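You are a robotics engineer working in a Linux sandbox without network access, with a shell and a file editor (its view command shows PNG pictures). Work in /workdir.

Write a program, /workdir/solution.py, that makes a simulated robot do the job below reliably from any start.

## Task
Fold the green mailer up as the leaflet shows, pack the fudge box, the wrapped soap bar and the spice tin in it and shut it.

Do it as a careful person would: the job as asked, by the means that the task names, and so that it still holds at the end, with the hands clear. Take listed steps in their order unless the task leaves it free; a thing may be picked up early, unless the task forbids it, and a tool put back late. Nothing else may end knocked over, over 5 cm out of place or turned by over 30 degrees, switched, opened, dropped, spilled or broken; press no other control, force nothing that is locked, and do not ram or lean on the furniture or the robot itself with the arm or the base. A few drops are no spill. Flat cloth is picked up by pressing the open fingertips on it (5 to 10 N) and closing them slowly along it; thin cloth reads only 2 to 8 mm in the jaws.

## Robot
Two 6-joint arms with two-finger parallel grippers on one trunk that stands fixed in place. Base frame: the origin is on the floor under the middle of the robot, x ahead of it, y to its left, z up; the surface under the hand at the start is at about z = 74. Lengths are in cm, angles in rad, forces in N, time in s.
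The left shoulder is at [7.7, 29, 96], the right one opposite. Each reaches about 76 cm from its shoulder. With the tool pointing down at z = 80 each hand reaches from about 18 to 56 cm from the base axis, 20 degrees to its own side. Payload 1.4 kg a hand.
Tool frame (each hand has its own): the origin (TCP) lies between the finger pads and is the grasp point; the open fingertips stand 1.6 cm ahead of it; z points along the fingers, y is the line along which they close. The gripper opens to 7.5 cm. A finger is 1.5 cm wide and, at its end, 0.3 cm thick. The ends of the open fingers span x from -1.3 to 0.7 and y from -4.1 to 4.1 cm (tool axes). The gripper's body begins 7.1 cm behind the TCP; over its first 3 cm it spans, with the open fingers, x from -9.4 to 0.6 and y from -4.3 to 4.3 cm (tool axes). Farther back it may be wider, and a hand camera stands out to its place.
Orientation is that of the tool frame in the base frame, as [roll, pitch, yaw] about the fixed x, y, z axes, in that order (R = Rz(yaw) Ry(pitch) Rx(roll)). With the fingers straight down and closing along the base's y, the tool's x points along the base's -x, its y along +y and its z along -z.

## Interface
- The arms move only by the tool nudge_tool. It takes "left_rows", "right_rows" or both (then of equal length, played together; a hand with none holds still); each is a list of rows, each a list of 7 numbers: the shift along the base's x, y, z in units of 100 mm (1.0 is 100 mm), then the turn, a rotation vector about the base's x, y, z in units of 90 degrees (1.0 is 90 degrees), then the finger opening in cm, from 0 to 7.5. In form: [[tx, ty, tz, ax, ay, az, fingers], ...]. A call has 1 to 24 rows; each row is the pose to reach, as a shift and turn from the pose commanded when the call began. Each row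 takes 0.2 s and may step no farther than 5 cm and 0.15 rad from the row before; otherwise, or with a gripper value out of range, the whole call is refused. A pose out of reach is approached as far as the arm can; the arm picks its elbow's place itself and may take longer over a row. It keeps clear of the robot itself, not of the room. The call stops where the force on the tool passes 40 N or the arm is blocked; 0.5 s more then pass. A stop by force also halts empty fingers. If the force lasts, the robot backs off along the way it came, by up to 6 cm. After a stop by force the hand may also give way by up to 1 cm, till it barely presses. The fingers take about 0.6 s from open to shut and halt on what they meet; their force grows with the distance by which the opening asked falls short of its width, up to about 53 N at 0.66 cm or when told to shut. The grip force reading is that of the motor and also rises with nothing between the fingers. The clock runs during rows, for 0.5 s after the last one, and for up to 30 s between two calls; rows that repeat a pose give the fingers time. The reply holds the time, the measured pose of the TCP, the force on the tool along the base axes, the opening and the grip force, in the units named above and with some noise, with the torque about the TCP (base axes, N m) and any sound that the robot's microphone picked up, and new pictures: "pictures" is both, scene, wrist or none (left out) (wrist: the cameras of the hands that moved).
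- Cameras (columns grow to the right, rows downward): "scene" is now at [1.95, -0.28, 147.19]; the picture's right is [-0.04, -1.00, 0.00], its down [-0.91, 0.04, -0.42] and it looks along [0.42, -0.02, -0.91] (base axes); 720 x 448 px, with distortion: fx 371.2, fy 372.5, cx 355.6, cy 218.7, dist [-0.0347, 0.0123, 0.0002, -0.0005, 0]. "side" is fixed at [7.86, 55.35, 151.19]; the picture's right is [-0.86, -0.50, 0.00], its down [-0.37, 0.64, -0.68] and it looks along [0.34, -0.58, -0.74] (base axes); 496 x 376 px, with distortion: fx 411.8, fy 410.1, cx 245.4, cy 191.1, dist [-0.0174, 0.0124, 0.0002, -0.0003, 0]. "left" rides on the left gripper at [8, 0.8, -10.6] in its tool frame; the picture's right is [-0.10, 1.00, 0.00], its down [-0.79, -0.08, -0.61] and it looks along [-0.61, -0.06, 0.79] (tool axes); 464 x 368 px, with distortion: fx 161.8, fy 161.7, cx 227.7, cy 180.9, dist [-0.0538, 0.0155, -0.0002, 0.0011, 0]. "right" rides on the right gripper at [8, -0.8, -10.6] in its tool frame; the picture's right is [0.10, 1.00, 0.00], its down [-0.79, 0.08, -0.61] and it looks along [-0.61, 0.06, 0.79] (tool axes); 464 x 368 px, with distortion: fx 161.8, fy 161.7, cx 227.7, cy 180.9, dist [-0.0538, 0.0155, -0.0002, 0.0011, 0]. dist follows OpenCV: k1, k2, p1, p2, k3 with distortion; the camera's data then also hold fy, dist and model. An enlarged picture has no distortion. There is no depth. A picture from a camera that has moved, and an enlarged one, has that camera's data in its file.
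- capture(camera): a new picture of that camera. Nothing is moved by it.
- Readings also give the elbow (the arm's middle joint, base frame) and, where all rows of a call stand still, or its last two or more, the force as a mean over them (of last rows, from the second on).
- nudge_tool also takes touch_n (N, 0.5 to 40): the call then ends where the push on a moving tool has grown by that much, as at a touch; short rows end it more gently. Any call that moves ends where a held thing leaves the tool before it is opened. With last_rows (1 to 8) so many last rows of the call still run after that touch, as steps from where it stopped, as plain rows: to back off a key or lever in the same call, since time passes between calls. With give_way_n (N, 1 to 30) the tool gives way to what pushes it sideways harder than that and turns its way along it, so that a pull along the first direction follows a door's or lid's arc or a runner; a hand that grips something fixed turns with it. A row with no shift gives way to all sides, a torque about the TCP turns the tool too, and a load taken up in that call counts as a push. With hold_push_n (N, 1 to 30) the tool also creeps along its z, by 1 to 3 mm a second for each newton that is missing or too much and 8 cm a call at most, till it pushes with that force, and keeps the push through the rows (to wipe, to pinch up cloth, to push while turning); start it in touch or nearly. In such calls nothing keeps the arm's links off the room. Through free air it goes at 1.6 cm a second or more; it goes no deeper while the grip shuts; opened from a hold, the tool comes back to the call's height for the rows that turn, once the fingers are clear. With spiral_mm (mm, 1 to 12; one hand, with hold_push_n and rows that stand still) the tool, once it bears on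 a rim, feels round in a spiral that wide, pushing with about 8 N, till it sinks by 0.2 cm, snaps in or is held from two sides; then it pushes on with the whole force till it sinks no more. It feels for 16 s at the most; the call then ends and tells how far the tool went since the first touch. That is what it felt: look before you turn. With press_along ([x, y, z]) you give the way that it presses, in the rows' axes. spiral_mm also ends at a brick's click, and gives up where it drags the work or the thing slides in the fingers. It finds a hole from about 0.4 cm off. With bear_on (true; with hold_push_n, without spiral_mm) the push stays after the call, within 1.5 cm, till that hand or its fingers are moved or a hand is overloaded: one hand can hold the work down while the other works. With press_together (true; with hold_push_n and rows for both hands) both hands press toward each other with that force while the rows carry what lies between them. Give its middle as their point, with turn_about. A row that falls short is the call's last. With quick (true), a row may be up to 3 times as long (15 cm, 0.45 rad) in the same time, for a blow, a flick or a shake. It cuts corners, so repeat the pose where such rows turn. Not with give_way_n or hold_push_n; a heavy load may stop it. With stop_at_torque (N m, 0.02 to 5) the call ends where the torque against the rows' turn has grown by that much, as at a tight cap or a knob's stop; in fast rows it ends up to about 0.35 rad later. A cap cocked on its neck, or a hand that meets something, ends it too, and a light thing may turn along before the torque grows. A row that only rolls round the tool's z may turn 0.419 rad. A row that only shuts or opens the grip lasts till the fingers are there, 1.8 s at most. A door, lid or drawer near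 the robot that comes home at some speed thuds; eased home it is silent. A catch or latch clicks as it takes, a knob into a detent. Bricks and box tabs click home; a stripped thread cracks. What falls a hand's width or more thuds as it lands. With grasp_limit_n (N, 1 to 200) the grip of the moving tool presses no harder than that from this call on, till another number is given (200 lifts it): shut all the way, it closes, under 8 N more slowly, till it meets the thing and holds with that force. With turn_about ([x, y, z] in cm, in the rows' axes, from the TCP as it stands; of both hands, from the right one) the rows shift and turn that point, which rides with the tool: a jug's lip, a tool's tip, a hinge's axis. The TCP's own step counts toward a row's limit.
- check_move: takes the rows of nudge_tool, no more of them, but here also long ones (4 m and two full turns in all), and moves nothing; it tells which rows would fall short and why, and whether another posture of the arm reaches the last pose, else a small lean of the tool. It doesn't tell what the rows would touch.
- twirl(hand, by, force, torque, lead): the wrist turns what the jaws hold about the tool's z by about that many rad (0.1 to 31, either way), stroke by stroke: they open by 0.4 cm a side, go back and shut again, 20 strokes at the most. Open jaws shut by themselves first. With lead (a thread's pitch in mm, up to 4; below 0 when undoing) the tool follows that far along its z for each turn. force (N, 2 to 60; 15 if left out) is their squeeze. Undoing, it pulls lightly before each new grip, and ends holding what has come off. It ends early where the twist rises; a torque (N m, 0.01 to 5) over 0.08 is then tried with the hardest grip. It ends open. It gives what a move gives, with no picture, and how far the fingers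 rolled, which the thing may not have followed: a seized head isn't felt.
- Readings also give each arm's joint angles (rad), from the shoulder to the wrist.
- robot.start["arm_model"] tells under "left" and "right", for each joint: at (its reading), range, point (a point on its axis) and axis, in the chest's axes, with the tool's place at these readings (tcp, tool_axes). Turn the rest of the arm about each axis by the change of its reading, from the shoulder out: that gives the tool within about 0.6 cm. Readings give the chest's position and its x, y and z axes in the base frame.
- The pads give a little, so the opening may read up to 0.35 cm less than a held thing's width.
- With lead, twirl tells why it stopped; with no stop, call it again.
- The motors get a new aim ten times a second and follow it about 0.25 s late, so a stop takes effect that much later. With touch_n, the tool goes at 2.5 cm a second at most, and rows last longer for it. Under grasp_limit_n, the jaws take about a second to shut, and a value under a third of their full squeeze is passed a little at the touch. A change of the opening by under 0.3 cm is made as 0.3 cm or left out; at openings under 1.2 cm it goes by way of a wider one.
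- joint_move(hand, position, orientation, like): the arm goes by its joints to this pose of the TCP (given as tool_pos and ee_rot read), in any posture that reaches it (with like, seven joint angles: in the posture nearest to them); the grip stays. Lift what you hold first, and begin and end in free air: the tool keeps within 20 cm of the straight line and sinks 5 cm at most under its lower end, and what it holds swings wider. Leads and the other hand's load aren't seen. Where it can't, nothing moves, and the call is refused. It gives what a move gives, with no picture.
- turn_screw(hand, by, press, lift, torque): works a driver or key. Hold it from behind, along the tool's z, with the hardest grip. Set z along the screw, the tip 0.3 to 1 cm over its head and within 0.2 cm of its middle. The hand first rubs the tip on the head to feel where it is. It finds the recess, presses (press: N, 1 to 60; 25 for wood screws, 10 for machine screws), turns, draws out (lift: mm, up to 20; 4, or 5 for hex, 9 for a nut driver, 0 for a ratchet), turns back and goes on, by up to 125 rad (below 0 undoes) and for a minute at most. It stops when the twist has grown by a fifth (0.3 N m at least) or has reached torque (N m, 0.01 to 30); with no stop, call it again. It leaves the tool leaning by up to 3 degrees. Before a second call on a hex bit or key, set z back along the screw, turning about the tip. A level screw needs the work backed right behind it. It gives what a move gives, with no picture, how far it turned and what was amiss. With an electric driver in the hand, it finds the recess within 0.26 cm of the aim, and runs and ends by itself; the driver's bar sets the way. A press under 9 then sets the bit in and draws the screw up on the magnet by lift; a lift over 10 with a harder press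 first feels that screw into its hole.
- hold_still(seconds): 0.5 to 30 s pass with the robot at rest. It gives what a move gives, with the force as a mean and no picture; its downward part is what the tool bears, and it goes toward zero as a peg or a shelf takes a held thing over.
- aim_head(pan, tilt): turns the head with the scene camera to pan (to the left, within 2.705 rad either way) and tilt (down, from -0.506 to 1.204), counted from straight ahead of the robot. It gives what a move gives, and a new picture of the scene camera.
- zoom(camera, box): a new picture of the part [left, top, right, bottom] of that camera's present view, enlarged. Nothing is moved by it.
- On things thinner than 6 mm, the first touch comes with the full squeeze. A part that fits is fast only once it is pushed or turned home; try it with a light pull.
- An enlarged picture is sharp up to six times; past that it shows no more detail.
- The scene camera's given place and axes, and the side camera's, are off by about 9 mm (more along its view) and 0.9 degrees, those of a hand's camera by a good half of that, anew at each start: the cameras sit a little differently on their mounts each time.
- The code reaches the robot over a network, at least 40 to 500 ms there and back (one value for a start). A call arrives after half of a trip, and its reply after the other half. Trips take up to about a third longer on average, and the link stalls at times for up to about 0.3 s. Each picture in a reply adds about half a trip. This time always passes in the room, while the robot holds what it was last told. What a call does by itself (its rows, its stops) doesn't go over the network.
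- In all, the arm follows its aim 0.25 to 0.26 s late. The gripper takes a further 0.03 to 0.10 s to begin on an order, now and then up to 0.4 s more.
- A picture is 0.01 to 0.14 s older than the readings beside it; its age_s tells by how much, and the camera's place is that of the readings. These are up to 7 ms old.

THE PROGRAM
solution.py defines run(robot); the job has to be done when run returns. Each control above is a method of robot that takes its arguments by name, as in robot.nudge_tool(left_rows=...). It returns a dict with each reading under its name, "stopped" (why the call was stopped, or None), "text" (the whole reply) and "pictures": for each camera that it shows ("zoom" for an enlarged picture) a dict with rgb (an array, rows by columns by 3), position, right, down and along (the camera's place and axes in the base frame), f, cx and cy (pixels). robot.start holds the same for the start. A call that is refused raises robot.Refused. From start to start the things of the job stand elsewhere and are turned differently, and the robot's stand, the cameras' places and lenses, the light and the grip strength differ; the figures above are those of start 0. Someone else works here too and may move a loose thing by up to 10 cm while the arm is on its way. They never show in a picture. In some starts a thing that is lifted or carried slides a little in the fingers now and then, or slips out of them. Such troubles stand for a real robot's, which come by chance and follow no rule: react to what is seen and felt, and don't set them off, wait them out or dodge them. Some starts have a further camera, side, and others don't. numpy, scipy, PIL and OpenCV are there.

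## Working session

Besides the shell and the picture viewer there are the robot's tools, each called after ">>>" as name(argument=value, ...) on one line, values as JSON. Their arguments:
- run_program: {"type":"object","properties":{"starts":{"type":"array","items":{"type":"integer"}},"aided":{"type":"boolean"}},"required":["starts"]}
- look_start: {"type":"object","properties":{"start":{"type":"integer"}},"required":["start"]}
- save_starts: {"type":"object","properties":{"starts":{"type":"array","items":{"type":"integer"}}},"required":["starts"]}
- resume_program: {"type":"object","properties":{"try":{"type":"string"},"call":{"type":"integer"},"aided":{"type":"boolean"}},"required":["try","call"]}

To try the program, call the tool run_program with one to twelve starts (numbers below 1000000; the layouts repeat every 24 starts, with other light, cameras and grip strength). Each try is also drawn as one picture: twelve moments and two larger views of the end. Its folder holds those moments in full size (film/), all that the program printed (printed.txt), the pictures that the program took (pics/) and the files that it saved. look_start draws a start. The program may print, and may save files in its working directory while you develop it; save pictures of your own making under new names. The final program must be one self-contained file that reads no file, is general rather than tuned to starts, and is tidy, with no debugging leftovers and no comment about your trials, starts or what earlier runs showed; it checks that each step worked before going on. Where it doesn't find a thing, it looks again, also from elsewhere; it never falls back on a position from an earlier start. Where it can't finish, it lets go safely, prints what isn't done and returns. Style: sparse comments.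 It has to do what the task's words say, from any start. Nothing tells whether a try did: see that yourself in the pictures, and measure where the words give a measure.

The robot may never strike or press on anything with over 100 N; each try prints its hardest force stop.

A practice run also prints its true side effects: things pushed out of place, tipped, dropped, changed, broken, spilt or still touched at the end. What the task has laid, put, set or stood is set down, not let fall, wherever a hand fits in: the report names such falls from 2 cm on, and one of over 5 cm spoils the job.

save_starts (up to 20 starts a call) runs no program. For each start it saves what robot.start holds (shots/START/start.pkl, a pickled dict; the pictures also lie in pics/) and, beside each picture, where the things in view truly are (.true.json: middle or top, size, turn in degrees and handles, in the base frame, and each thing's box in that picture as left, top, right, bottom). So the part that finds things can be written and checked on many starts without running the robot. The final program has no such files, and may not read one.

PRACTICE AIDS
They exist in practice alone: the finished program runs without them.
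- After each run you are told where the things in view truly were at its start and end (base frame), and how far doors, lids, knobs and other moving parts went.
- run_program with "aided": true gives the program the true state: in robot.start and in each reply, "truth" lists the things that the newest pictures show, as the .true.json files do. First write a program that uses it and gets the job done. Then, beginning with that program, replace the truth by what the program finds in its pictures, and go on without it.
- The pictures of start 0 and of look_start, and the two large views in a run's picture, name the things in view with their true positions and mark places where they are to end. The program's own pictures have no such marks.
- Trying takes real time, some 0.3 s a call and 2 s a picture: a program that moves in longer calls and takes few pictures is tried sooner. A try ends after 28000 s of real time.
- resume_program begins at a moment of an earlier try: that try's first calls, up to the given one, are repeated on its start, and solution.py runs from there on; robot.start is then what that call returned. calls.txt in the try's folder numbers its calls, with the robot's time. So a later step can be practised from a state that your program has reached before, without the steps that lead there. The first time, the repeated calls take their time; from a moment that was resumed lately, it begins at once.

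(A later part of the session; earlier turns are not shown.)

```bash
cd /workdir && cat src/a_motion.py src/b_model.py
```

```text
"""Folds the green mailer, packs the fudge, the soap and the tin in it, and shuts it."""
import copy
import re
from contextlib import suppress

import cv2
import numpy as np
from scipy import ndimage
from scipy.optimize import least_squares
from scipy.spatial.transform import Rotation

HANDS = ("left", "right")
SIDE = {"left": -1, "right": 1}
OTHER = {"left": "right", "right": "left"}
TABLE = 74.0
rad, ramp, norm = np.radians, np.interp, np.linalg.norm


class Stopped(Exception):
    """A move was cut short."""


class Stuck(Exception):
    """A step could not be done."""


def vec(*values):
    return np.array(values, float)


def unit(v):
    return np.asarray(v, float) / norm(v)


def turned(vector):
    return cv2.Rodrigues(np.asarray(vector, float))[0]


def rotvec(R):
    return Rotation.from_matrix(R).as_rotvec()


def rot(axis, degrees):
    return turned(unit(axis) * rad(degrees))


def cos_sin(degrees):
    return np.cos(rad(degrees)), np.sin(rad(degrees))


def frame(z, x):
    z = unit(z)
    x = unit(x - z * (x @ z))
    return np.stack([x, np.cross(z, x), z], 1)


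def twist(point, axis):
    S = np.zeros((4, 4))
    S[:3, :3] = np.cross(np.eye(3), axis)
    S[:3, 3] = np.cross(point, axis)
    return S


def swings(twists, angles):
    a = np.asarray(angles)[..., None, None]
    return np.eye(4) + np.sin(a) * twists + (1 - np.cos(a)) * (twists @ twists)


def carried(T, points):
    return (T[..., :3, :3] @ points[..., None])[..., 0] + T[..., :3, 3]


X, Y, Z = np.eye(3)
TCP, TIP, PALM, CAMERA = vec(0, 0, 0), vec(0, 0, 1.6), vec(0.6, 0, -7.1), vec(8, 0, -11.7)


# ---------------------------------------------------------------- the arms

class Kinematics:
    JOINTS = [0, 1, 3, 4, 5, 6]

    def __init__(self, model, chest):
        self.at = np.array(model["at"])[self.JOINTS]
        self.low, self.high = np.array(model["range"])[self.JOINTS].T
        self.point = np.array(model["point"])[self.JOINTS] + chest
        self.axis = np.array([unit(model["axis"][i]) for i in self.JOINTS])
        self.tcp = np.array(model["tcp"]) + chest
        self.R = Rotation.from_matrix(np.array(model["tool_axes"]).T).as_matrix()
        self.twists = np.array([twist(p, a) for p, a in zip(self.point, self.axis)])

    def corrected(self, offsets, shift, tilt):
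        new, B, foot = copy.copy(self), turned([*tilt, 0]), self.point[0]
        new.at, new.axis, new.R = self.at - offsets, self.axis @ B.T, B @ self.R
        new.point, new.tcp = ((p - foot) @ B.T + foot + shift for p in (self.point, self.tcp))
        new.twists = np.array([twist(p, a) for p, a in zip(new.point, new.axis)])
        return new

    def links(self, q):
        T = swings(self.twists, q - self.at)
        for i in range(1, 6):
            T[..., i, :, :] = T[..., i - 1, :, :] @ T[..., i, :, :]
        return T

    def pose(self, q):
        T = self.links(q)[..., 5, :, :]
        return carried(T, self.tcp), T[..., :3, :3] @ self.R

    def jacobian(self, q, at=TCP):
        T = self.links(q)
        axes = (T[:, :3, :3] @ self.axis[..., None])[..., 0]
        return np.cross(axes, carried(T[5], self.tcp + self.R @ at) - carried(T, self.point)), axes

    def solve(self, p, R, q):
        low = np.maximum(self.low + 0.04, [-9, -9, 0.35, -9, -9, -9])
        for _ in range(50):
            pq, Rq = self.pose(q)
            miss = np.r_[p - pq, 20 * rotvec(R @ Rq.T)]
            if norm(miss) < 3e-3:
                break
            levers, axes = self.jacobian(q)
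            J = np.r_[levers.T, 20 * axes.T]
            step = J.T @ np.linalg.solve(J @ J.T + 0.5 * np.eye(6), miss)
            q = np.clip(q + step * min(1, 0.4 / (np.abs(step).max() + 1e-9)), low, self.high - 0.04)
        return q, norm(miss)

    def reach(self, goal):
        """The joint angles for a goal, sought from a middling posture, and by how much they miss it."""
        ahead = goal.p - 20 * goal.R[:, 2] - self.point[0]
        home = self.point[3] - self.point[0]
        pan = np.arctan2(np.cross(home, ahead) @ self.axis[0], home[:2] @ ahead[:2])
        seeds = [vec(self.at[0] + pan, 0.5, 1.7, 1.0, 1.57, roll) for roll in (0, -1.4, 1.4)]
        return min((self.solve(goal.p, goal.R, q) for q in seeds), key=lambda found: round(found[1], 2))

    def spheres(self, q, grip, load=0):
        """Balls that fill the hand, a load of that radius in it, and the forearm."""
        balls = [(0, 0, 0.5, load)] if load else []
        for z, back, thick in ((1.3, 0.9, 0.35), (0.2, 1.7, 0.5), (-1.2, 2.9, 0.75), (-2.6, 4.2, 1.1), (-4, 5.6, 1.6), (-5.6, 7.8, 2.3)):
            balls += [(x, side * (grip + thick) / 2, z, max(thick / 2, 0.4))
                      for x in np.linspace(0.4 - back, 0.2, int(back / 1.7) + 2) for side in (-1, 1)]
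        wide = max(5, grip / 2 + 2.7) - 1.5
        balls += [(x, y, -8.6, 1.7) for x in np.linspace(-8.1, -0.7, 5) for y in np.linspace(-wide, wide, 4)]
        balls += [(-4.4, 0, z, 3.2) for z in (-12, -14.5, -17)] + [(x, 0, -12.8, 0.9) for x in (0, 2, 4, 6)] + [(8.7, 0, -11.7, 2.5)]
        balls, T = np.array(balls), self.links(q)
        hand = (balls[:, :3] @ self.R.T + self.tcp) @ T[..., 5, :3, :3].swapaxes(-1, -2) + T[..., 5, None, :3, 3]
        mix = np.zeros((9, 6))
        mix[:6, 2], mix[:6, 3] = np.linspace(1, 0, 6), np.linspace(0, 1, 6)
        mix[6:, 3], mix[6:, 4], mix[6:, 5] = (0.5, 0, 0), (0.5, 1, 0), (0, 0, 1)
        motor = carried(T[..., 4:5, :, :], self.point[4] + 3.2 * self.axis[4] * np.sign(self.axis[4] @ (self.point[4] - self.point[5])))
        return np.concatenate([hand, mix @ carried(T, self.point), motor], -2), np.r_[balls[:, 3], [4.2] * 9, 3.6]


class Goal:
    """A pose of the TCP, a finger opening, and the force that the hand is to exert there."""

    def __init__(self, p, R, grip=None, force=(0, 0, 0), q=None):
        self.p, self.R, self.grip, self.force, self.q = np.asarray(p, float), R, grip, np.array(force, float), q

    def shifted(self, by):
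        return Goal(self.p + by, self.R, self.grip)

    def raised(self, by):
        return self.shifted(Z * by)

    def backed(self, by):
        return self.shifted(-self.R[:, 2] * by)

    def slack(self):
        return self.shifted(0)

    def pushing(self, force):
        return Goal(self.p, self.R, self.grip, self.force + force)

    def opened(self, grip):
        return Goal(self.p, self.R, grip, self.force)


class Arm:
    """Turns wanted poses into commands that allow for the joints' friction and softness."""
    FRICTION = vec(0.005, 0.017, 0.014, 0.018, 0.018, 0.015)
    STIFFNESS = vec(80, 80, 80, 10, 10, 10) * 100

    def __init__(self, hand, start):
        self.hand, self.contact = hand, TIP
        self.nominal = self.kin = Kinematics(start["arm_model"][hand], np.array(start["chest position"]))
        self.read(start)
        self.rebase()
        self.grip = 7.5

    def read(self, reply):
        h = self.hand
        self.reading = np.array(reply[h + "_tool_pos"], float), Rotation.from_euler("xyz", reply[h + "_ee_rot"]).as_matrix()
        self.joints, self.width = np.array(reply[h + "_joint angles"], float), reply[h + "_grip_width"]
        self.q = self.nominal.solve(*self.reading, self.joints[Kinematics.JOINTS])[0]

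    def rebase(self):
        self.sent, self.want, self.lead, self.force = self.reading, self.q, np.zeros(6), np.zeros(3)
        self.adrift = True

    def point(self, at=TIP):
        p, R = self.kin.pose(self.q)
        return p + R @ at

    @property
    def here(self):
        return Goal(*self.kin.pose(self.q), self.grip)

    @property
    def shortfall(self):
        p, R = self.kin.pose(self.want)
        return p + R @ TIP - self.point()

    @property
    def exerted(self):
        """The force that the fingertips exert, judged by how far they fall short."""
        levers = self.kin.jacobian(self.q, TIP)[0]
        return self.force + np.linalg.solve(levers.T / self.STIFFNESS @ levers, self.shortfall)

    def path(self, goal, speed):
        """Joint angles and forces, row by row, from the last command to the goal."""
        q, (p, R) = self.want, self.kin.pose(self.want)
        if goal.q is not None:
            probe = self.kin.pose(np.linspace(q, goal.q, 7))[0]
            n = int(max(norm(np.diff(probe, axis=0), axis=1).sum() / speed, np.abs(goal.q - q).max() / 0.1)) + 1
            qs = np.linspace(q, goal.q, n + 1)
        else:
            turn = rotvec(goal.R @ R.T)
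            n = int(max(norm(goal.p - p) / speed, norm(turn) / 0.08, norm(goal.force - self.force) / 4)) + 1
            qs = [q]
            for s in np.arange(1, n + 1) / n:
                qs.append(self.kin.solve(p + (goal.p - p) * s, turned(turn * s) @ R, qs[-1])[0])
        return np.c_[qs, np.linspace(self.force, goal.force, n + 1)]

    def command(self, q, force, grip):
        self.lead = np.clip(self.lead + (q - self.want) * 4, np.minimum(-self.FRICTION, self.lead),
                            np.maximum(self.FRICTION, self.lead))
        self.want, self.force, self.grip = q, force, grip
        aim = q + self.lead + self.kin.jacobian(q, self.contact)[0] @ force / self.STIFFNESS
        p, R = self.nominal.pose(np.clip(aim, self.kin.low + 0.01, self.kin.high - 0.01))
        x, _, z = p + R @ CAMERA
        return p + X * max(0, ramp(z, [94, 100], [19, 10]) - x), R, grip

    def correction(self):
        error = self.want - self.q
        held, way = self.nominal.solve(*self.sent, self.q)[0] - self.q, np.sign(error)
        self.lead = np.where(np.abs(error) > 0.002, way * np.clip(held * way, 0.85 * self.FRICTION, 0.05), held - error)
        return self.command(self.want, self.force, self.grip)


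class Body:
    def __init__(self, robot):
        self.robot, self.heard = robot, ""
        self.arm = {h: Arm(h, robot.start) for h in HANDS}

    def move(self, ways, speed=2.5, rest=0, **options):
        """Runs each hand through its goals; the hands reach their n-th goals together."""
        rows = {h: [] for h in ways}
        for i in range(max(map(len, ways.values()))):
            goals = {h: way[min(i, len(way) - 1)] for h, way in ways.items()}
            paths = {h: self.arm[h].path(goal, speed) for h, goal in goals.items()}
            n = max(map(len, paths.values())) - 1
            for h, path in paths.items():
                arm, grip = self.arm[h], goals[h].grip
                grips = np.linspace(arm.grip, arm.grip if grip is None else grip, n + 1)
                states = np.array([ramp(np.linspace(0, len(path) - 1, n + 1), range(len(path)), c) for c in path.T]).T
                rows[h] += [arm.command(state[:6], state[6:], g) for state, g in zip(states[1:], grips[1:])]
        self.play({h: seq + seq[-1:] * rest for h, seq in rows.items()}, **options)

    def settle(self, *hands):
        for _ in range(2):
            off = [h for h in hands if norm(self.arm[h].shortfall) > 0.15]
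            self.play({h: [self.arm[h].correction()] * 2 for h in off})

    def anchor(self, h):
        """A stop leaves the commanded pose only roughly known; a move by joints sets it outright."""
        arm, (p, R) = self.arm[h], self.arm[h].sent
        try:
            arm.read(self.robot.joint_move(hand=h, position=p.tolist(), like=arm.joints.tolist(),
                                           orientation=Rotation.from_matrix(R).as_euler("xyz").tolist()))
            arm.adrift = False
        except self.robot.Refused:
            pass

    def fingers(self, grips, rest=3, **options):
        for h, grip in grips.items():
            self.arm[h].grip = grip
        self.play({h: [self.arm[h].sent + (grip,)] * rest for h, grip in grips.items()}, **options)

    def play(self, rows, carrying=False, **options):
        """Plays rows of commanded poses. Unless the hand is carrying, card that leaves the fingers is no loss."""
        self.heard = ""
        while any(rows.values()):
            rows, args = self.shortened(rows), dict(options)
            for h, seq in rows.items():
                p0, R0 = self.arm[h].sent
                args[h + "_rows"] = [[*map(float, (p - p0) / 10), *map(float, rotvec(R @ R0.T) / (np.pi / 2)), float(grip)]
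                                     for p, R, grip in seq[:24]]
                self.arm[h].sent = seq[:24][-1][:2]
            reply = self.robot.nudge_tool(**args)
            self.heard += reply["text"]
            for arm in self.arm.values():
                arm.read(reply)
            played, lost = 24, re.search(r"stopped in row (\d+).*left the tool", reply["text"])
            short = [h for h in rows if h + " hand out of reach" in reply["text"]]
            if lost and not carrying:
                played, count = int(lost.group(1)) - 1, max(map(len, rows.values()))
                for h, arm in self.arm.items():
                    rows.setdefault(h, [arm.sent + (arm.grip,)] * count)
                    arm.sent, arm.adrift = arm.reading, True
            elif reply["stopped"] or short:
                for h in HANDS if reply["stopped"] else short:
                    self.arm[h].rebase()
                raise Stopped(reply["stopped"] or "out of reach")
            rows = {h: seq[played:] for h, seq in rows.items()}

    def shortened(self, rows):
        """The same rows, with more put in wherever a step would be too long."""
        out, last = {h: [] for h in rows}, {h: self.arm[h].sent for h in rows}
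        for step in zip(*rows.values()):
            step = dict(zip(rows, step))
            turn = {h: rotvec(step[h][1] @ last[h][1].T) for h in rows}
            n = 1 + int(max(max(norm(step[h][0] - last[h][0]) / 4.8, norm(turn[h]) / 0.145) for h in rows))
            for h, (p, R, grip) in step.items():
                p0, R0 = last[h]
                out[h] += [(p0 + (p - p0) * s, turned(turn[h] * s) @ R0, grip) for s in np.arange(1, n + 1) / n]
                last[h] = (p, R)
        return out


# ---------------------------------------------------------------- the mailer
# Its axes: u along it to the right, v toward the lid, z up. Each panel has its parent, a point and
# the direction of its crease, and its outline on the flat blank. The base's own fold is how far it
# rocks back under the lid's weight.

def blank_panels():
    def mirrored(half):
        return half + [(-u, v) for u, v in half[::-1]]

    notch = [(1.05 * np.cos(a), -11.8 + 1.05 * np.sin(a)) for a in rad([72, 36, 0])]
    panels = {
        "base": (None, (0, 5.65), (-1, 0), mirrored([(9.8, -5.65), (9.8, 5.65)])),
        "front": ("base", (0, -5.65), (-1, 0), mirrored(notch + [(9.5, -11.8), (9.5, -5.65)])),
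        "back": ("base", (0, 5.65), (1, 0), mirrored([(9.5, 5.65), (9.5, 11.75)])),
        "lid": ("back", (0, 11.75), (1, 0), mirrored([(8.73, 11.75), (8.73, 22.8)])),
        "flap": ("lid", (0, 22.8), (1, 0), mirrored([(8.26, 22.8), (8.26, 26.2), (7.9, 27.25), (7.2, 27.95), (6.2, 28.3)])),
    }
    ear = [(9.5, 6.1), (14.3, 6.1), (14.76, 6.55), (14.76, 9.98), (12.25, 11.4), (9.5, 11.62)]
    wing = [(8.73, 11.95), (10.15, 12.5), (11.25, 13.2), (12.35, 14.35), (13.3, 15.7), (13.93, 16.85), (13.93, 20.28), (8.73, 22.17)]
    for h, s in SIDE.items():
        for name, parent, outline in (
                ("outer", "base", [(9.8, -5.8), (15.93, -5.8), (15.93, 5.8), (9.8, 5.8)]),
                ("top", h + " outer", [(15.93, -5.42), (16.57, -5.42), (16.57, 5.42), (15.93, 5.42)]),
                ("inner", h + " top", [(16.57, -5.39), (22.56, -5.07), (22.56, 5.07), (16.57, 5.39)]),
                ("front ear", "front", [(u, -v) for u, v in ear[::-1]]), ("back ear", "back", ear), ("wing", "lid", wing)):
            panels[h + " " + name] = (parent, (s * outline[0][0], 0), (0, -s), [(s * u, v) for u, v in outline[::s]])
    return panels


CARD = 0.3
PANELS = blank_panels()
NAMES = list(PANELS)
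PARENTS = [NAMES.index(p[0] or "base") for p in PANELS.values()]
HINGES = np.array([twist(vec(*p[1], 0), vec(*p[2], 0)) for p in PANELS.values()])
OUTLINES = [np.array(p[3]) for p in PANELS.values()]
SIDE_PARTS = ("outer", "top", "inner", "front ear", "back ear")


def panel_map():
    """Which panel covers each millimetre of the blank (-1: none)."""
    cells = np.full((640, 640), -1, np.int16)
    for i, outline in enumerate(OUTLINES):
        cv2.fillPoly(cells, [np.round((outline[:, ::-1] + 32) * 80).astype(np.int32)], i, shift=3)
    return cells


PANEL_MAP = panel_map()


def panel_at(uv):
    cell = np.clip(uv * 10 + 320.5, 0, 639).astype(int)
    return PANEL_MAP[cell[..., 0], cell[..., 1]]


def placements(states):
    """The panels' frames for states of x, y, turn and the creases' folds (cm and degrees)."""
    T = swings(HINGES, rad(states[..., 3:]))
    T[..., 0, :, :] = swings(twist(TCP, Z), rad(states[..., 2] - 90)) @ T[..., 0, :, :]
    T[..., 0, :2, 3] += states[..., :2]
    T[..., 0, 2, 3] += TABLE + CARD / 2
    for i in range(1, len(NAMES)):
        T[..., i, :, :] = T[..., PARENTS[i], :, :] @ T[..., i, :, :]
    return T


class Mailer:
    """Where the mailer lies, and how far each crease is folded."""

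    def __init__(self, state):
        self.state = np.r_[state, np.zeros(len(NAMES) + 3 - len(state))]
        self.x, self.y, self.turn = self.state[:3]
        self.origin, self.R = vec(self.x, self.y, TABLE), rot(Z, self.turn - 90)

    def __getitem__(self, crease):
        return self.state[NAMES.index(crease) + 3]

    def roll(self, h):
        return self[h + " top"] + self[h + " inner"]

    @property
    def latched(self):
        return [h for h in HANDS if self[h + " outer"] > 78 and self.roll(h) > 160]

    def folded(self, folds):
        return Mailer(np.r_[self.state[:3], [folds.get(name, self[name]) for name in NAMES]])

    def at(self, x, y, turn=0):
        return Mailer(np.r_[x, y, turn, self.state[3:]])

    def pitched(self, degrees, lift):
        """Tipped over its back crease, or for a negative angle over its front crease."""
        new, pivot, R = copy.copy(self), Y * np.copysign(5.65, degrees), rot(X, -degrees)
        new.origin, new.R = self.point(pivot - R @ pivot + Z * lift), self.R @ R
        return new

    def point(self, local):
        return self.origin + local @ self.R.T

    def local(self, point, hand="right"):
        return (point - self.origin) @ self.R * vec(SIDE[hand], 1, 1)

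    def surface(self):
        uv = np.mgrid[-23:23:0.6, -12:29:0.6].reshape(2, -1).T
        panel = panel_at(uv)
        return carried(placements(self.state)[panel], np.c_[uv, np.zeros(len(uv))])[panel >= 0]

    def goal(self, hand, point, z, x, grip=None, force=(0, 0, 0), at=TIP):
        """Brings the tool's point `at` to a point. It is given for the right hand; the left gets the mirror image."""
        mirror = vec(SIDE[hand], 1, 1)
        R = self.R @ frame(mirror * z, mirror * x)
        return Goal(self.point(mirror * point) - R @ (at * vec(1, SIDE[hand], 1)), R, grip, self.R @ (mirror * force))


# ---------------------------------------------------------------- ways through free air

class Room:
    """Distances to the table, the robot's front, some points and some balls."""
    CORNER, CELLS = vec(8, -64, TABLE), (80, 128, 44)

    def __init__(self, points, balls=((), ())):
        free = np.ones(self.CELLS, bool)
        cells = np.round(points - self.CORNER).astype(int)
        free[tuple(cells[((cells >= 0) & (cells < self.CELLS)).all(1)].T)] = False
        for centre, radius in zip(*balls):
            low, high = (np.clip(centre - self.CORNER + way * radius + 0.5, 0, self.CELLS).astype(int) for way in (-1, 1))
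            block = tuple(map(slice, low, high))
            free[block] &= norm(np.moveaxis(np.mgrid[block], 0, -1) + self.CORNER - centre, axis=-1) > radius
        self.distance = ndimage.distance_transform_edt(free).astype(np.float32) - 0.2

    def clearance(self, points):
        cells = np.clip(points - self.CORNER + 0.5, 0, np.array(self.CELLS) - 1).astype(int)
        front = np.maximum(points[..., 0] - 14.5, points[..., 2] - 90)
        beyond = np.maximum(points[..., 2] - TABLE - self.CELLS[2], 0)
        return np.minimum(self.distance[cells[..., 0], cells[..., 1], cells[..., 2]] + beyond,
                          np.minimum(points[..., 2] - TABLE + 0.7, front))

    def route(self, arm, goal, load=0):
        """Goals that take the arm to a goal: straight by its joints if that is clear, else by two postures on the way."""
        kin, grip = arm.kin, arm.grip if goal.grip is None else goal.grip
        start, end = arm.want, kin.reach(goal)[0]
        blend = np.array([ramp(np.linspace(0, 3, 37), range(4), row) for row in np.eye(4)]).T

        def costs(vias):
            nodes = np.concatenate([np.tile(start, (len(vias), 1, 1)), vias, np.tile(end, (len(vias), 1, 1))], 1)
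            points, radii = kin.spheres(blend @ nodes, grip, load)
            danger = np.maximum(2.4 + 0.3 * radii - (self.clearance(points) - radii), 0).max(-1) ** 3
            steps = norm(np.diff(points[:, :, ::6], axis=1), axis=-1).max(-1)
            return steps.sum(-1), (steps * 2 * (danger[:, 1:] + danger[:, :-1])).sum(-1)

        best = np.linspace(start, end, 4)[1:3]
        if costs(best[None])[1][0] < 6:
            return [Goal(goal.p, goal.R, grip, q=end)]
        outward = -Y * SIDE[arm.hand]
        near = [[q] + [kin.solve(p + shift, R, q)[0] for shift in
                       (-7 * R[:, 2], 9 * Z, 10 * outward + 4 * Z, 6 * Z - 7 * X, 16 * outward + 10 * Z - 5 * X)]
                for q in (start, end) for p, R in [kin.pose(q)]]
        vias = np.array([best] + [[a, b] for a in near[0] for b in near[1]])
        noise, low = np.random.default_rng(0), np.maximum(kin.low + 0.06, [-9, -9, 0.5, -9, -9, -9])
        for spread in np.geomspace(0.25, 0.04, 9):
            kept = vias[np.argsort(sum(costs(vias)))[:4]]
            changes = noise.normal(size=(10, 4, 2, 6)) * (noise.random((10, 4, 2, 6)) < 0.5) * vec(0.5, 0.6, 0.7, 1, 1, 1.5)
            vias = np.r_[kept, np.clip(kept + spread * changes, low, kin.high - 0.06).reshape(-1, 2, 6)]
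        return [Goal(*kin.pose(q), grip, q=q) for q in (*vias[np.argmin(sum(costs(vias)))], end)]
```

```bash
cd /workdir && cat src/f_job.py | head -330
```

```text
# ---------------------------------------------------------------- the job

# Room that the mailer and the fingers need on the table, as half widths and spans of v.
LID_FLAT = [(14.8, -11.8, 22.5), (8.5, 20, 28.3)]
ROOM_FLAT, ROOM_CREASED = LID_FLAT + [(22.9, -5.4, 5.4), (25.3, -2, 4)], LID_FLAT + [(20, -5.4, 5.4)]
ROOM_RAISED = [(20, -5.4, 5.4), (14.8, -13, 13), (8.5, 12, 19)]
ROOM_WALLED, ROOM_BOX = [(23, -6, 6), (15.5, -8, 10)], [(15, -12, 10)]


class Hands:
    """Moves that all steps share."""

    def __init__(self, robot):
        self.body = Body(robot)
        self.eyes = Eyes(self.body)
        self.m, self.edge, self.clutter, self.goods, self.holding = None, None, np.zeros((0, 3)), [], {}

    def things(self):
        return np.concatenate([self.clutter] + [good.surface() for good in self.goods])

    def room(self, h):
        other = self.body.arm[OTHER[h]]
        return Room(np.r_[self.things(), self.m.surface()], other.kin.spheres(other.q, other.width))

    def awkwardness(self, h, goals):
        """For each goal, how far it is out of reach and how near it brings the arm to things."""
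        kin, room, costs = self.body.arm[h].kin, self.room(h), []
        for goal in goals:
            q, miss = kin.reach(goal)
            centres, radii = kin.spheres(q, goal.grip)
            costs.append(30 * miss + (np.maximum(2.5 + radii - room.clearance(centres), 0) ** 2).sum() + abs(q[5]))
        return costs

    def go(self, goals, load=0, **options):
        ways = {h: self.room(h).route(self.body.arm[h], goal, load) for h, goal in goals.items()}
        self.body.move(ways, 3.5, **options)

    def one(self, h, goals, speed, rest=0, **options):
        self.body.move({h: goals}, speed, rest, **options)

    def both(self, pose, ways, speed, rest=0):
        """Both hands through the poses with these arguments."""
        self.body.move({h: [pose(h, *args) for args in ways] for h in HANDS}, speed, rest)

    def approach(self, goals, distance):
        self.go({h: goal.backed(distance) for h, goal in goals.items()})
        self.body.move({h: [goal] for h, goal in goals.items()}, 2.5)

    def park(self, *hands):
        away = [h for h in hands if norm(self.body.arm[h].here.p - parked(h).p) > 4]
        if away:
            self.go({h: parked(h) for h in away})
        for h in hands:
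            if self.body.arm[h].adrift:
                self.body.anchor(h)

    def hold(self, h, tip, z, x, press):
        """Holds the mailer down with shut fingers, and sees where it lies then."""
        goal = self.m.goal(h, vec(*tip, CARD), z, x, 0)
        self.approach({h: goal.backed(2)}, 8)
        self.holding[h] = goal.pushing(-press * Z)
        self.one(h, [goal, self.holding[h]], 1, 1)
        self.look({"base": 0})

    def release(self):
        for h in list(self.holding):
            goal = self.holding.pop(h)
            self.one(h, [goal.slack(), goal.backed(10)], 2)

    def let_go(self):
        """After a stop: opens the fingers a little and draws the hands back the way they point, a holding one last."""
        order, self.holding = sorted(HANDS, key=lambda h: h in self.holding), {}
        for h in order:
            arm = self.body.arm[h]
            arm.contact = TIP
            if norm(arm.here.p - parked(h).p) > 4:
                loose = arm.here.opened(min(7.5, arm.width + 2))
                for goal in (loose, loose.backed(8), loose.raised(9), loose.shifted(6 * (Z - Y * SIDE[h]))):
                    with suppress(Stopped):
                        self.one(h, [goal], 1.5, 2, grasp_limit_n=200)
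                        if goal is not loose and arm.point()[2] > TABLE + 7:
                            break

    def withdraw(self):
        for _ in range(3):
            self.let_go()
            with suppress(Stopped):
                return self.park(*HANDS)
        raise Stuck("a hand is caught")

    def look(self, expected=None, before=None):
        """Sees where the mailer lies and how it is folded: as expected, as it was before, or otherwise."""
        m, expected = self.m, expected or {}
        self.m = self.eyes.mailer([m.folded(expected)] + ([before.at(m.x, m.y, m.turn)] if before else []), expected)

    def recentred(self):
        """Sees where the mailer has been dragged to while hands are on it."""
        m = self.m
        found, support = follow(self.eyes.close_up(m.surface(), 5), [m], ())
        if support > 0.55:
            self.m = m.at(found.x, found.y, found.turn)
        return self.m

    def sweep(self, h, pose, start, legs, speed=1.2):
        """Folds a panel leg by leg, pushing harder where the hand lags, while the other hand holds against it."""
        gain, hold = 1, self.holding[OTHER[h]]
        for leg in ([start], *legs):
            folds = [fold for fold in leg if fold >= start]
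            if folds:
                goals = [pose(fold, gain) for fold in folds]
                self.body.move({h: goals, OTHER[h]: [hold.pushing(-0.6 * goal.force * (X + Y)) for goal in goals]}, speed)
                push = pose(folds[-1], 1).force - pose(folds[-1], 0).force
                if norm(push) > 1:
                    gain = np.clip(self.body.arm[h].exerted @ push / (push @ push), 0.8, 1.8)
        self.one(OTHER[h], [hold], 1)

    def crowding(self, places, needs):
        """For each place, by how much other things intrude on the room that is needed there."""
        x, y, turn = places.T[..., None]
        things = np.unique(np.round(self.things()[:, :2]), axis=0)
        (c, s), dx, dy = cos_sin(turn), things[:, 0] - x, things[:, 1] - y
        u, v = np.abs(dx * s - dy * c), dx * c + dy * s
        gaps = [np.maximum(u - half, np.maximum(low - v, v - high)).min(1, initial=9) for half, low, high in needs]
        return np.maximum(1.5 - np.array(gaps), 0).sum(0)

    def best_place(self, needs, nearest, farthest, turns=(0,)):
        xs = np.arange(nearest + 0.5, farthest + 3.1, 0.5)
        places = np.stack(np.meshgrid(xs, np.arange(-5, 5.1), turns), -1).reshape(-1, 3)
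        x, y, turn = places.T
        wanted = np.clip(self.m.x, nearest + 1, max(nearest + 1, farthest - 1))
        costs = 4 * self.crowding(places, needs) + np.maximum(x - farthest, 0) + 0.3 * np.abs(y) + 0.2 * np.abs(turn)
        return self.m.at(*places[np.argmin(costs + 0.05 * np.abs(x - wanted))])

    def bring(self, needs, nearest, farthest, turns=(0,)):
        """Slides the mailer to where it lies square, between these distances and clear of other things."""
        for slack in (0, 0.5, 1, 1.5):
            m, to = self.m, self.best_place(needs, nearest, farthest, turns)
            here, there = self.crowding(np.array([m.state[:3], to.state[:3]]), needs)
            if (nearest - 0.5 - slack / 2 < m.x < max(farthest, to.x) + 1 + slack and here < there + 0.8 + slack
                    and abs(m.y) < max(abs(to.y), 2) + 2 + slack and abs(m.turn) < max(abs(to.turn) + 4, 8) + 3 * slack):
                return
            self.slide_box(to) if self.m.latched else self.slide_blank(to)
            self.m = to
            self.park(*HANDS)
            self.look()
            if needs is ROOM_FLAT:
                self.find_goods()

    def slide_blank(self, to):
        m = self.m
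        walled = m["back"] > 30
        if walled:
            middle, across = vec(0, -2.3 if m["back"] > 62 else -0.8, CARD), 7.8 * X
        else:
            middle = vec(0, np.clip(38 - m.x, -2, 9 if m["back"] < 5 else 1), CARD)
            across = rot(Z, -(m.turn + to.turn) / 2) @ X * 8.5
        spots = {h: middle + across * SIDE[h] for h in HANDS}

        def on(h, place, z=0, force=TCP):
            R = (place if walled else to).goal(h, TCP, slant(10, 10), FRONT).R
            return Goal(place.point(spots[h] + z * Z) - R @ TIP, R, 0, force)

        self.approach({h: on(h, m).backed(2) for h in HANDS}, 7)
        self.both(on, [(m,), (m, 0, -5 * Z)], 1.5, 1)
        change = to.state[:3] - m.state[:3]
        count = int(max(norm(change[:2]), abs(change[2]) / 5) / 2.5) + 2
        for share in [*(np.arange(count) + 1) / count, 1, 1]:
            place = m.at(*m.state[:3] + change * vec(min(1, 1.5 * share), min(1, 1.5 * share), share))
            pull = {h: np.clip(arm.exerted, -6, 6) * (X + Y) for h, arm in self.body.arm.items()}
            self.body.move({h: [on(h, place, 0, pull[h] - 5 * Z)] for h in HANDS}, 1.5)
            if share == 1 and max(norm(arm.shortfall[:2]) for arm in self.body.arm.values()) < 0.7:
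                break
        ends = {h: on(h, to).shifted(-arm.shortfall) for h, arm in self.body.arm.items()}
        self.body.move({h: [end.pushing(-5 * Z), end, end.backed(9)] for h, end in ends.items()}, 2)

    def slide_box(self, to):
        m, h = self.m, "left" if self.m.y + to.y > 0 else "right"
        self.approach({h: astride_front(m, h, 4.5)}, 7)
        self.one(h, [astride_front(m, h, grip) for grip in (2, 0)], 1, 3)
        self.one(h, [astride_front(to, h, 0)], 1, 1)
        self.body.settle(h)
        self.body.fingers({h: 3})
        self.one(h, [astride_front(to, h, 3).backed(7)], 2)

    def find_goods(self):
        view = self.eyes.survey()
        free = (GRID[..., 0] > self.edge + 1) & (GRID[..., 0] < 66) & (np.abs(GRID[..., 1]) < 54)
        free &= cv2.dilate(silhouette(view, self.m), np.ones((5, 5))) == 0
        free &= Room(self.clutter).clearance(np.dstack([GRID, np.full(free.shape, TABLE + 5)])) > 1
        self.goods = [good for kind, count in self.unpacked.items() for good in self.eyes.goods(kind, count, free)]


class Job(Hands):
    def __init__(self, robot):
        super().__init__(robot)
        self.unpacked, self.packed = {"block": 2, "tin": 1}, []

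    def achieve(self, what, done, step, *args, expected=None, tries=4):
        """Repeats a step, and looks after each try, till it is seen to be done."""
        for _ in range(tries):
            before = self.m
            if done(before):
                return
            try:
                step(*args)
                self.park(*(h for h in HANDS if h not in self.holding))
                self.release()
                self.park(*HANDS)
            except Stopped as why:
                print(f"{step.__name__} was stopped: {why}")
                self.withdraw()
            self.look(expected, before)
        if not done(self.m):
            raise Stuck(what)

    def run(self):
        self.size_up()
        self.fold_tray()
        for kind, u in (("block", 5.4), ("block", -5.4), ("tin", 0)):
            count = len(self.packed)
            self.achieve("not all goods are packed", lambda m: len(self.packed) > count, self.pack, kind, u, tries=6)
        self.shut_lid()

    def size_up(self):
        self.body.move({h: [parked(h)] for h in HANDS}, 3.5)
        self.park(*HANDS)
        for pan, tilt in ((0, 1.12), (0, 0.95), (0.3, 1.1), (-0.3, 1.1)):
            view = self.eyes.survey(pan, tilt)
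            score, blank = locate(view, Mailer([40, 0, 0]), range(-180, 180, 6))
            if score > 0.5:
                break
        else:
            raise Stuck("the mailer wasn't found")
        blank = self.eyes.gauge_head(locate(view, blank, range(-4, 5))[1])
        place, sights = blank.at(np.clip(blank.x + 3, 36.5, 41), np.clip(blank.y, -4, 4)), {h: [] for h in HANDS}
        for sight in SIGHTS:
            self.both(lambda h: place.goal(h, *sight, 0), [()], 4, 1)
            for h in HANDS:
                sights[h] += self.eyes.sight(h, blank)
        self.m = self.eyes.gauge_arms(blank, sights)
        self.park(*HANDS)
        view = self.eyes.survey()
        self.edge = min(table_edge(view, self.m), self.m.x - 13)
        self.clutter = clutter(view, self.m)
        self.find_goods()
        self.look()

    # ------------------------------------------------------------ the tray

    def fold_tray(self):
        self.achieve("the inner walls aren't raised", lambda m: min(m.roll(h) for h in HANDS) > 22,
                     self.raise_inner_walls, expected={f"{h} {part}": 20 for h in HANDS for part in ("top", "inner")})
        self.achieve("the long creases aren't started", lambda m: m["front"] > 5 and m["back"] > 9,
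                     self.start_creases, expected={"front": 12, "back": 14, "base": 14})
        self.achieve("the back wall isn't raised", lambda m: m["back"] > 36, self.raise_back, expected={"back": 50, "base": 0})
        self.achieve("the front wall isn't up", lambda m: m["front"] > 74, self.fold_front,
                     expected={"front": 84, **{h + " front ear": -35 for h in HANDS}})
        self.achieve("the back wall isn't up", lambda m: m["back"] > 74, self.fold_back, expected={"back": 82})
        for h in ("right", "left"):
            ears = [f"{h} {wall} ear" for wall in ("back", "front")]
            self.achieve(f"the {h} ears aren't in", lambda m: min(m[ear] for ear in ears) > 66,
                         self.fold_ears, h, expected=dict.fromkeys(ears, 82))
        for h in ("left", "right"):
            self.achieve(f"the {h} outer wall isn't up", lambda m: m[h + " outer"] > 28, self.lift_side, h, expected={h + " outer": 43})
        for h in sorted(HANDS, key=lambda h: self.m[h + " wing"] - SIDE[h]):
            parts = [f"{h} {part}" for part in SIDE_PARTS] + ["front", "back"]
            self.achieve(f"the {h} wing is in the way", lambda m: m[h + " wing"] < 6 or not self.m.latched,
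                         self.push_wing_back, h, expected={h + " wing": -4})
            self.achieve(f"the {h} inner wall isn't rolled in", lambda m: h in m.latched,
                         self.roll_side, h, expected=dict.fromkeys(parts, 89))

    def raise_inner_walls(self):
        """Squeezes the blank between its ends and leads the ends upward, so that the inner walls fold."""
        self.bring(ROOM_FLAT, max(30, self.edge + 8), 44, (-10, -5, 0, 5, 10))
        m = self.m
        start = {h: m.roll(h) if m.roll(h) > 9 else 0 for h in HANDS}
        u, z = dict.fromkeys(HANDS, 22.5), {h: -0.7 if start[h] else 0 for h in HANDS}

        def edge(h, fold, gap, push, lift):
            return at_side_edge(m, h, max(fold, start[h]), u[h] + gap, z[h], push, lift * (fold >= start[h]))

        def tips(axis):
            return {h: m.local(arm.point(finger(7.5, -SIDE[h])), h)[axis] for h, arm in self.body.arm.items() if not start[h]}

        self.go({h: edge(h, 0, 1.6, 0, 0).raised(4) for h in HANDS})
        self.both(edge, [(0, 1.6, 0, 0), (0, 1.6, 0, -6)], 1, 1)
        z.update(tips(2))
        if max(z.values()) > 1:
            raise Stopped("a finger came down on something")
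        self.both(edge, [(0, 1.6, 0, -1), (0, 0, 2, -1.5), (0, 0, 6, -2), (0, 0, 11, -4)], 1)
        u.update(tips(0))
        self.both(edge, [(fold, 0, push, min(1.2, fold / 10)) for fold, push in
                         ((8, 11), (18, 11), (30, 10), (42, 9), (55, 8), (70, 7), (85, 6))] + [(85, 0, 0, 0)], 1.5)
        self.both(lambda h, tip, tilt: m.goal(h, tip, lean(tilt), FRONT, 7.5, at=finger(7.5, -1)),
                  [((17.5, 0, 8), 5), ((23, 0, 8), 20)], 1.5)

    def start_creases(self):
        """Holds the blank by its inner walls and bends its front wall and then its back wall against the table."""
        m, edge = self.m, self.edge
        end = self.best_place(ROOM_CREASED, max(31.5, edge + 4.5), max(33.5, edge + 6.5))

        def held(h, x, pitch, lift, slope, front, grip=0, depth=4.2):
            return round_inner_wall(end.at(x, end.y).pitched(pitch, lift), h, depth, grip, slope, front)

        self.go({h: round_inner_wall(m, h, -2, 7.5, 50, -12) for h in HANDS})
        self.both(lambda h, *args: round_inner_wall(m, h, *args), [(4.2, 7.5, 58, -12)], 2)
        self.both(lambda h, *args: round_inner_wall(m, h, *args), [(4.2, grip, 58, -12) for grip in (7.5, 4, 0)], 0.7, 2)
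        if min(arm.width for arm in self.body.arm.values()) < 0.08:
            raise Stopped("an inner wall isn't in the fingers")
        first, nose, tail = max(31, edge + 13), max(41, edge + 16), max(30, edge + 8)
        self.both(held, [(ramp(pitch, [0, 58], [first, nose]), -pitch, ramp(pitch, [0, 25, 58], [0.3, -1.3, -1]), 50, -12)
                         for pitch in (0, 12, 25, 42, 58)] + [((nose + tail) / 2, -30, 1, 50, -12), (tail, 0, 0, 55, -12)], 1.5)
        self.body.fingers(dict.fromkeys(HANDS, 1.5), 2)
        front = ramp(tail, [31, 37], [12, 24])
        self.both(held, [(tail, 0, 0, 55, front, 1.5)], 1.5)
        self.body.fingers(dict.fromkeys(HANDS, 0), 2)
        self.both(held, [(tail - pitch / 25, pitch, ramp(pitch, [0, 25], [0, -0.8]), 65, front) for pitch in (0, 15, 33, 52)]
                  + [(tail, 25, 1, 60, front), (end.x + 0.8, 0, 0.3, 42, front)], 1.5)
        self.m = end
        self.body.fingers(dict.fromkeys(HANDS, 2.5), 2)
        self.both(held, [(end.x, 0, 0, 42, front, 3.5, 2), (end.x, 0, 0, 45, front, 4, -4)], 2)

    def fold_front(self):
        self.bring(ROOM_RAISED, max(36.5, self.edge + 15), max(39, self.edge + 17.5))
        self.hold("left", (4, 1.7), slant(18, 0), FRONT, 26)
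        m, h = self.m, "right"

        def pressing(fold, force):
            return at_front_wall(m, h, fold, 0).pushing(m.R @ vec(0, 0.3, -1) * force)
```

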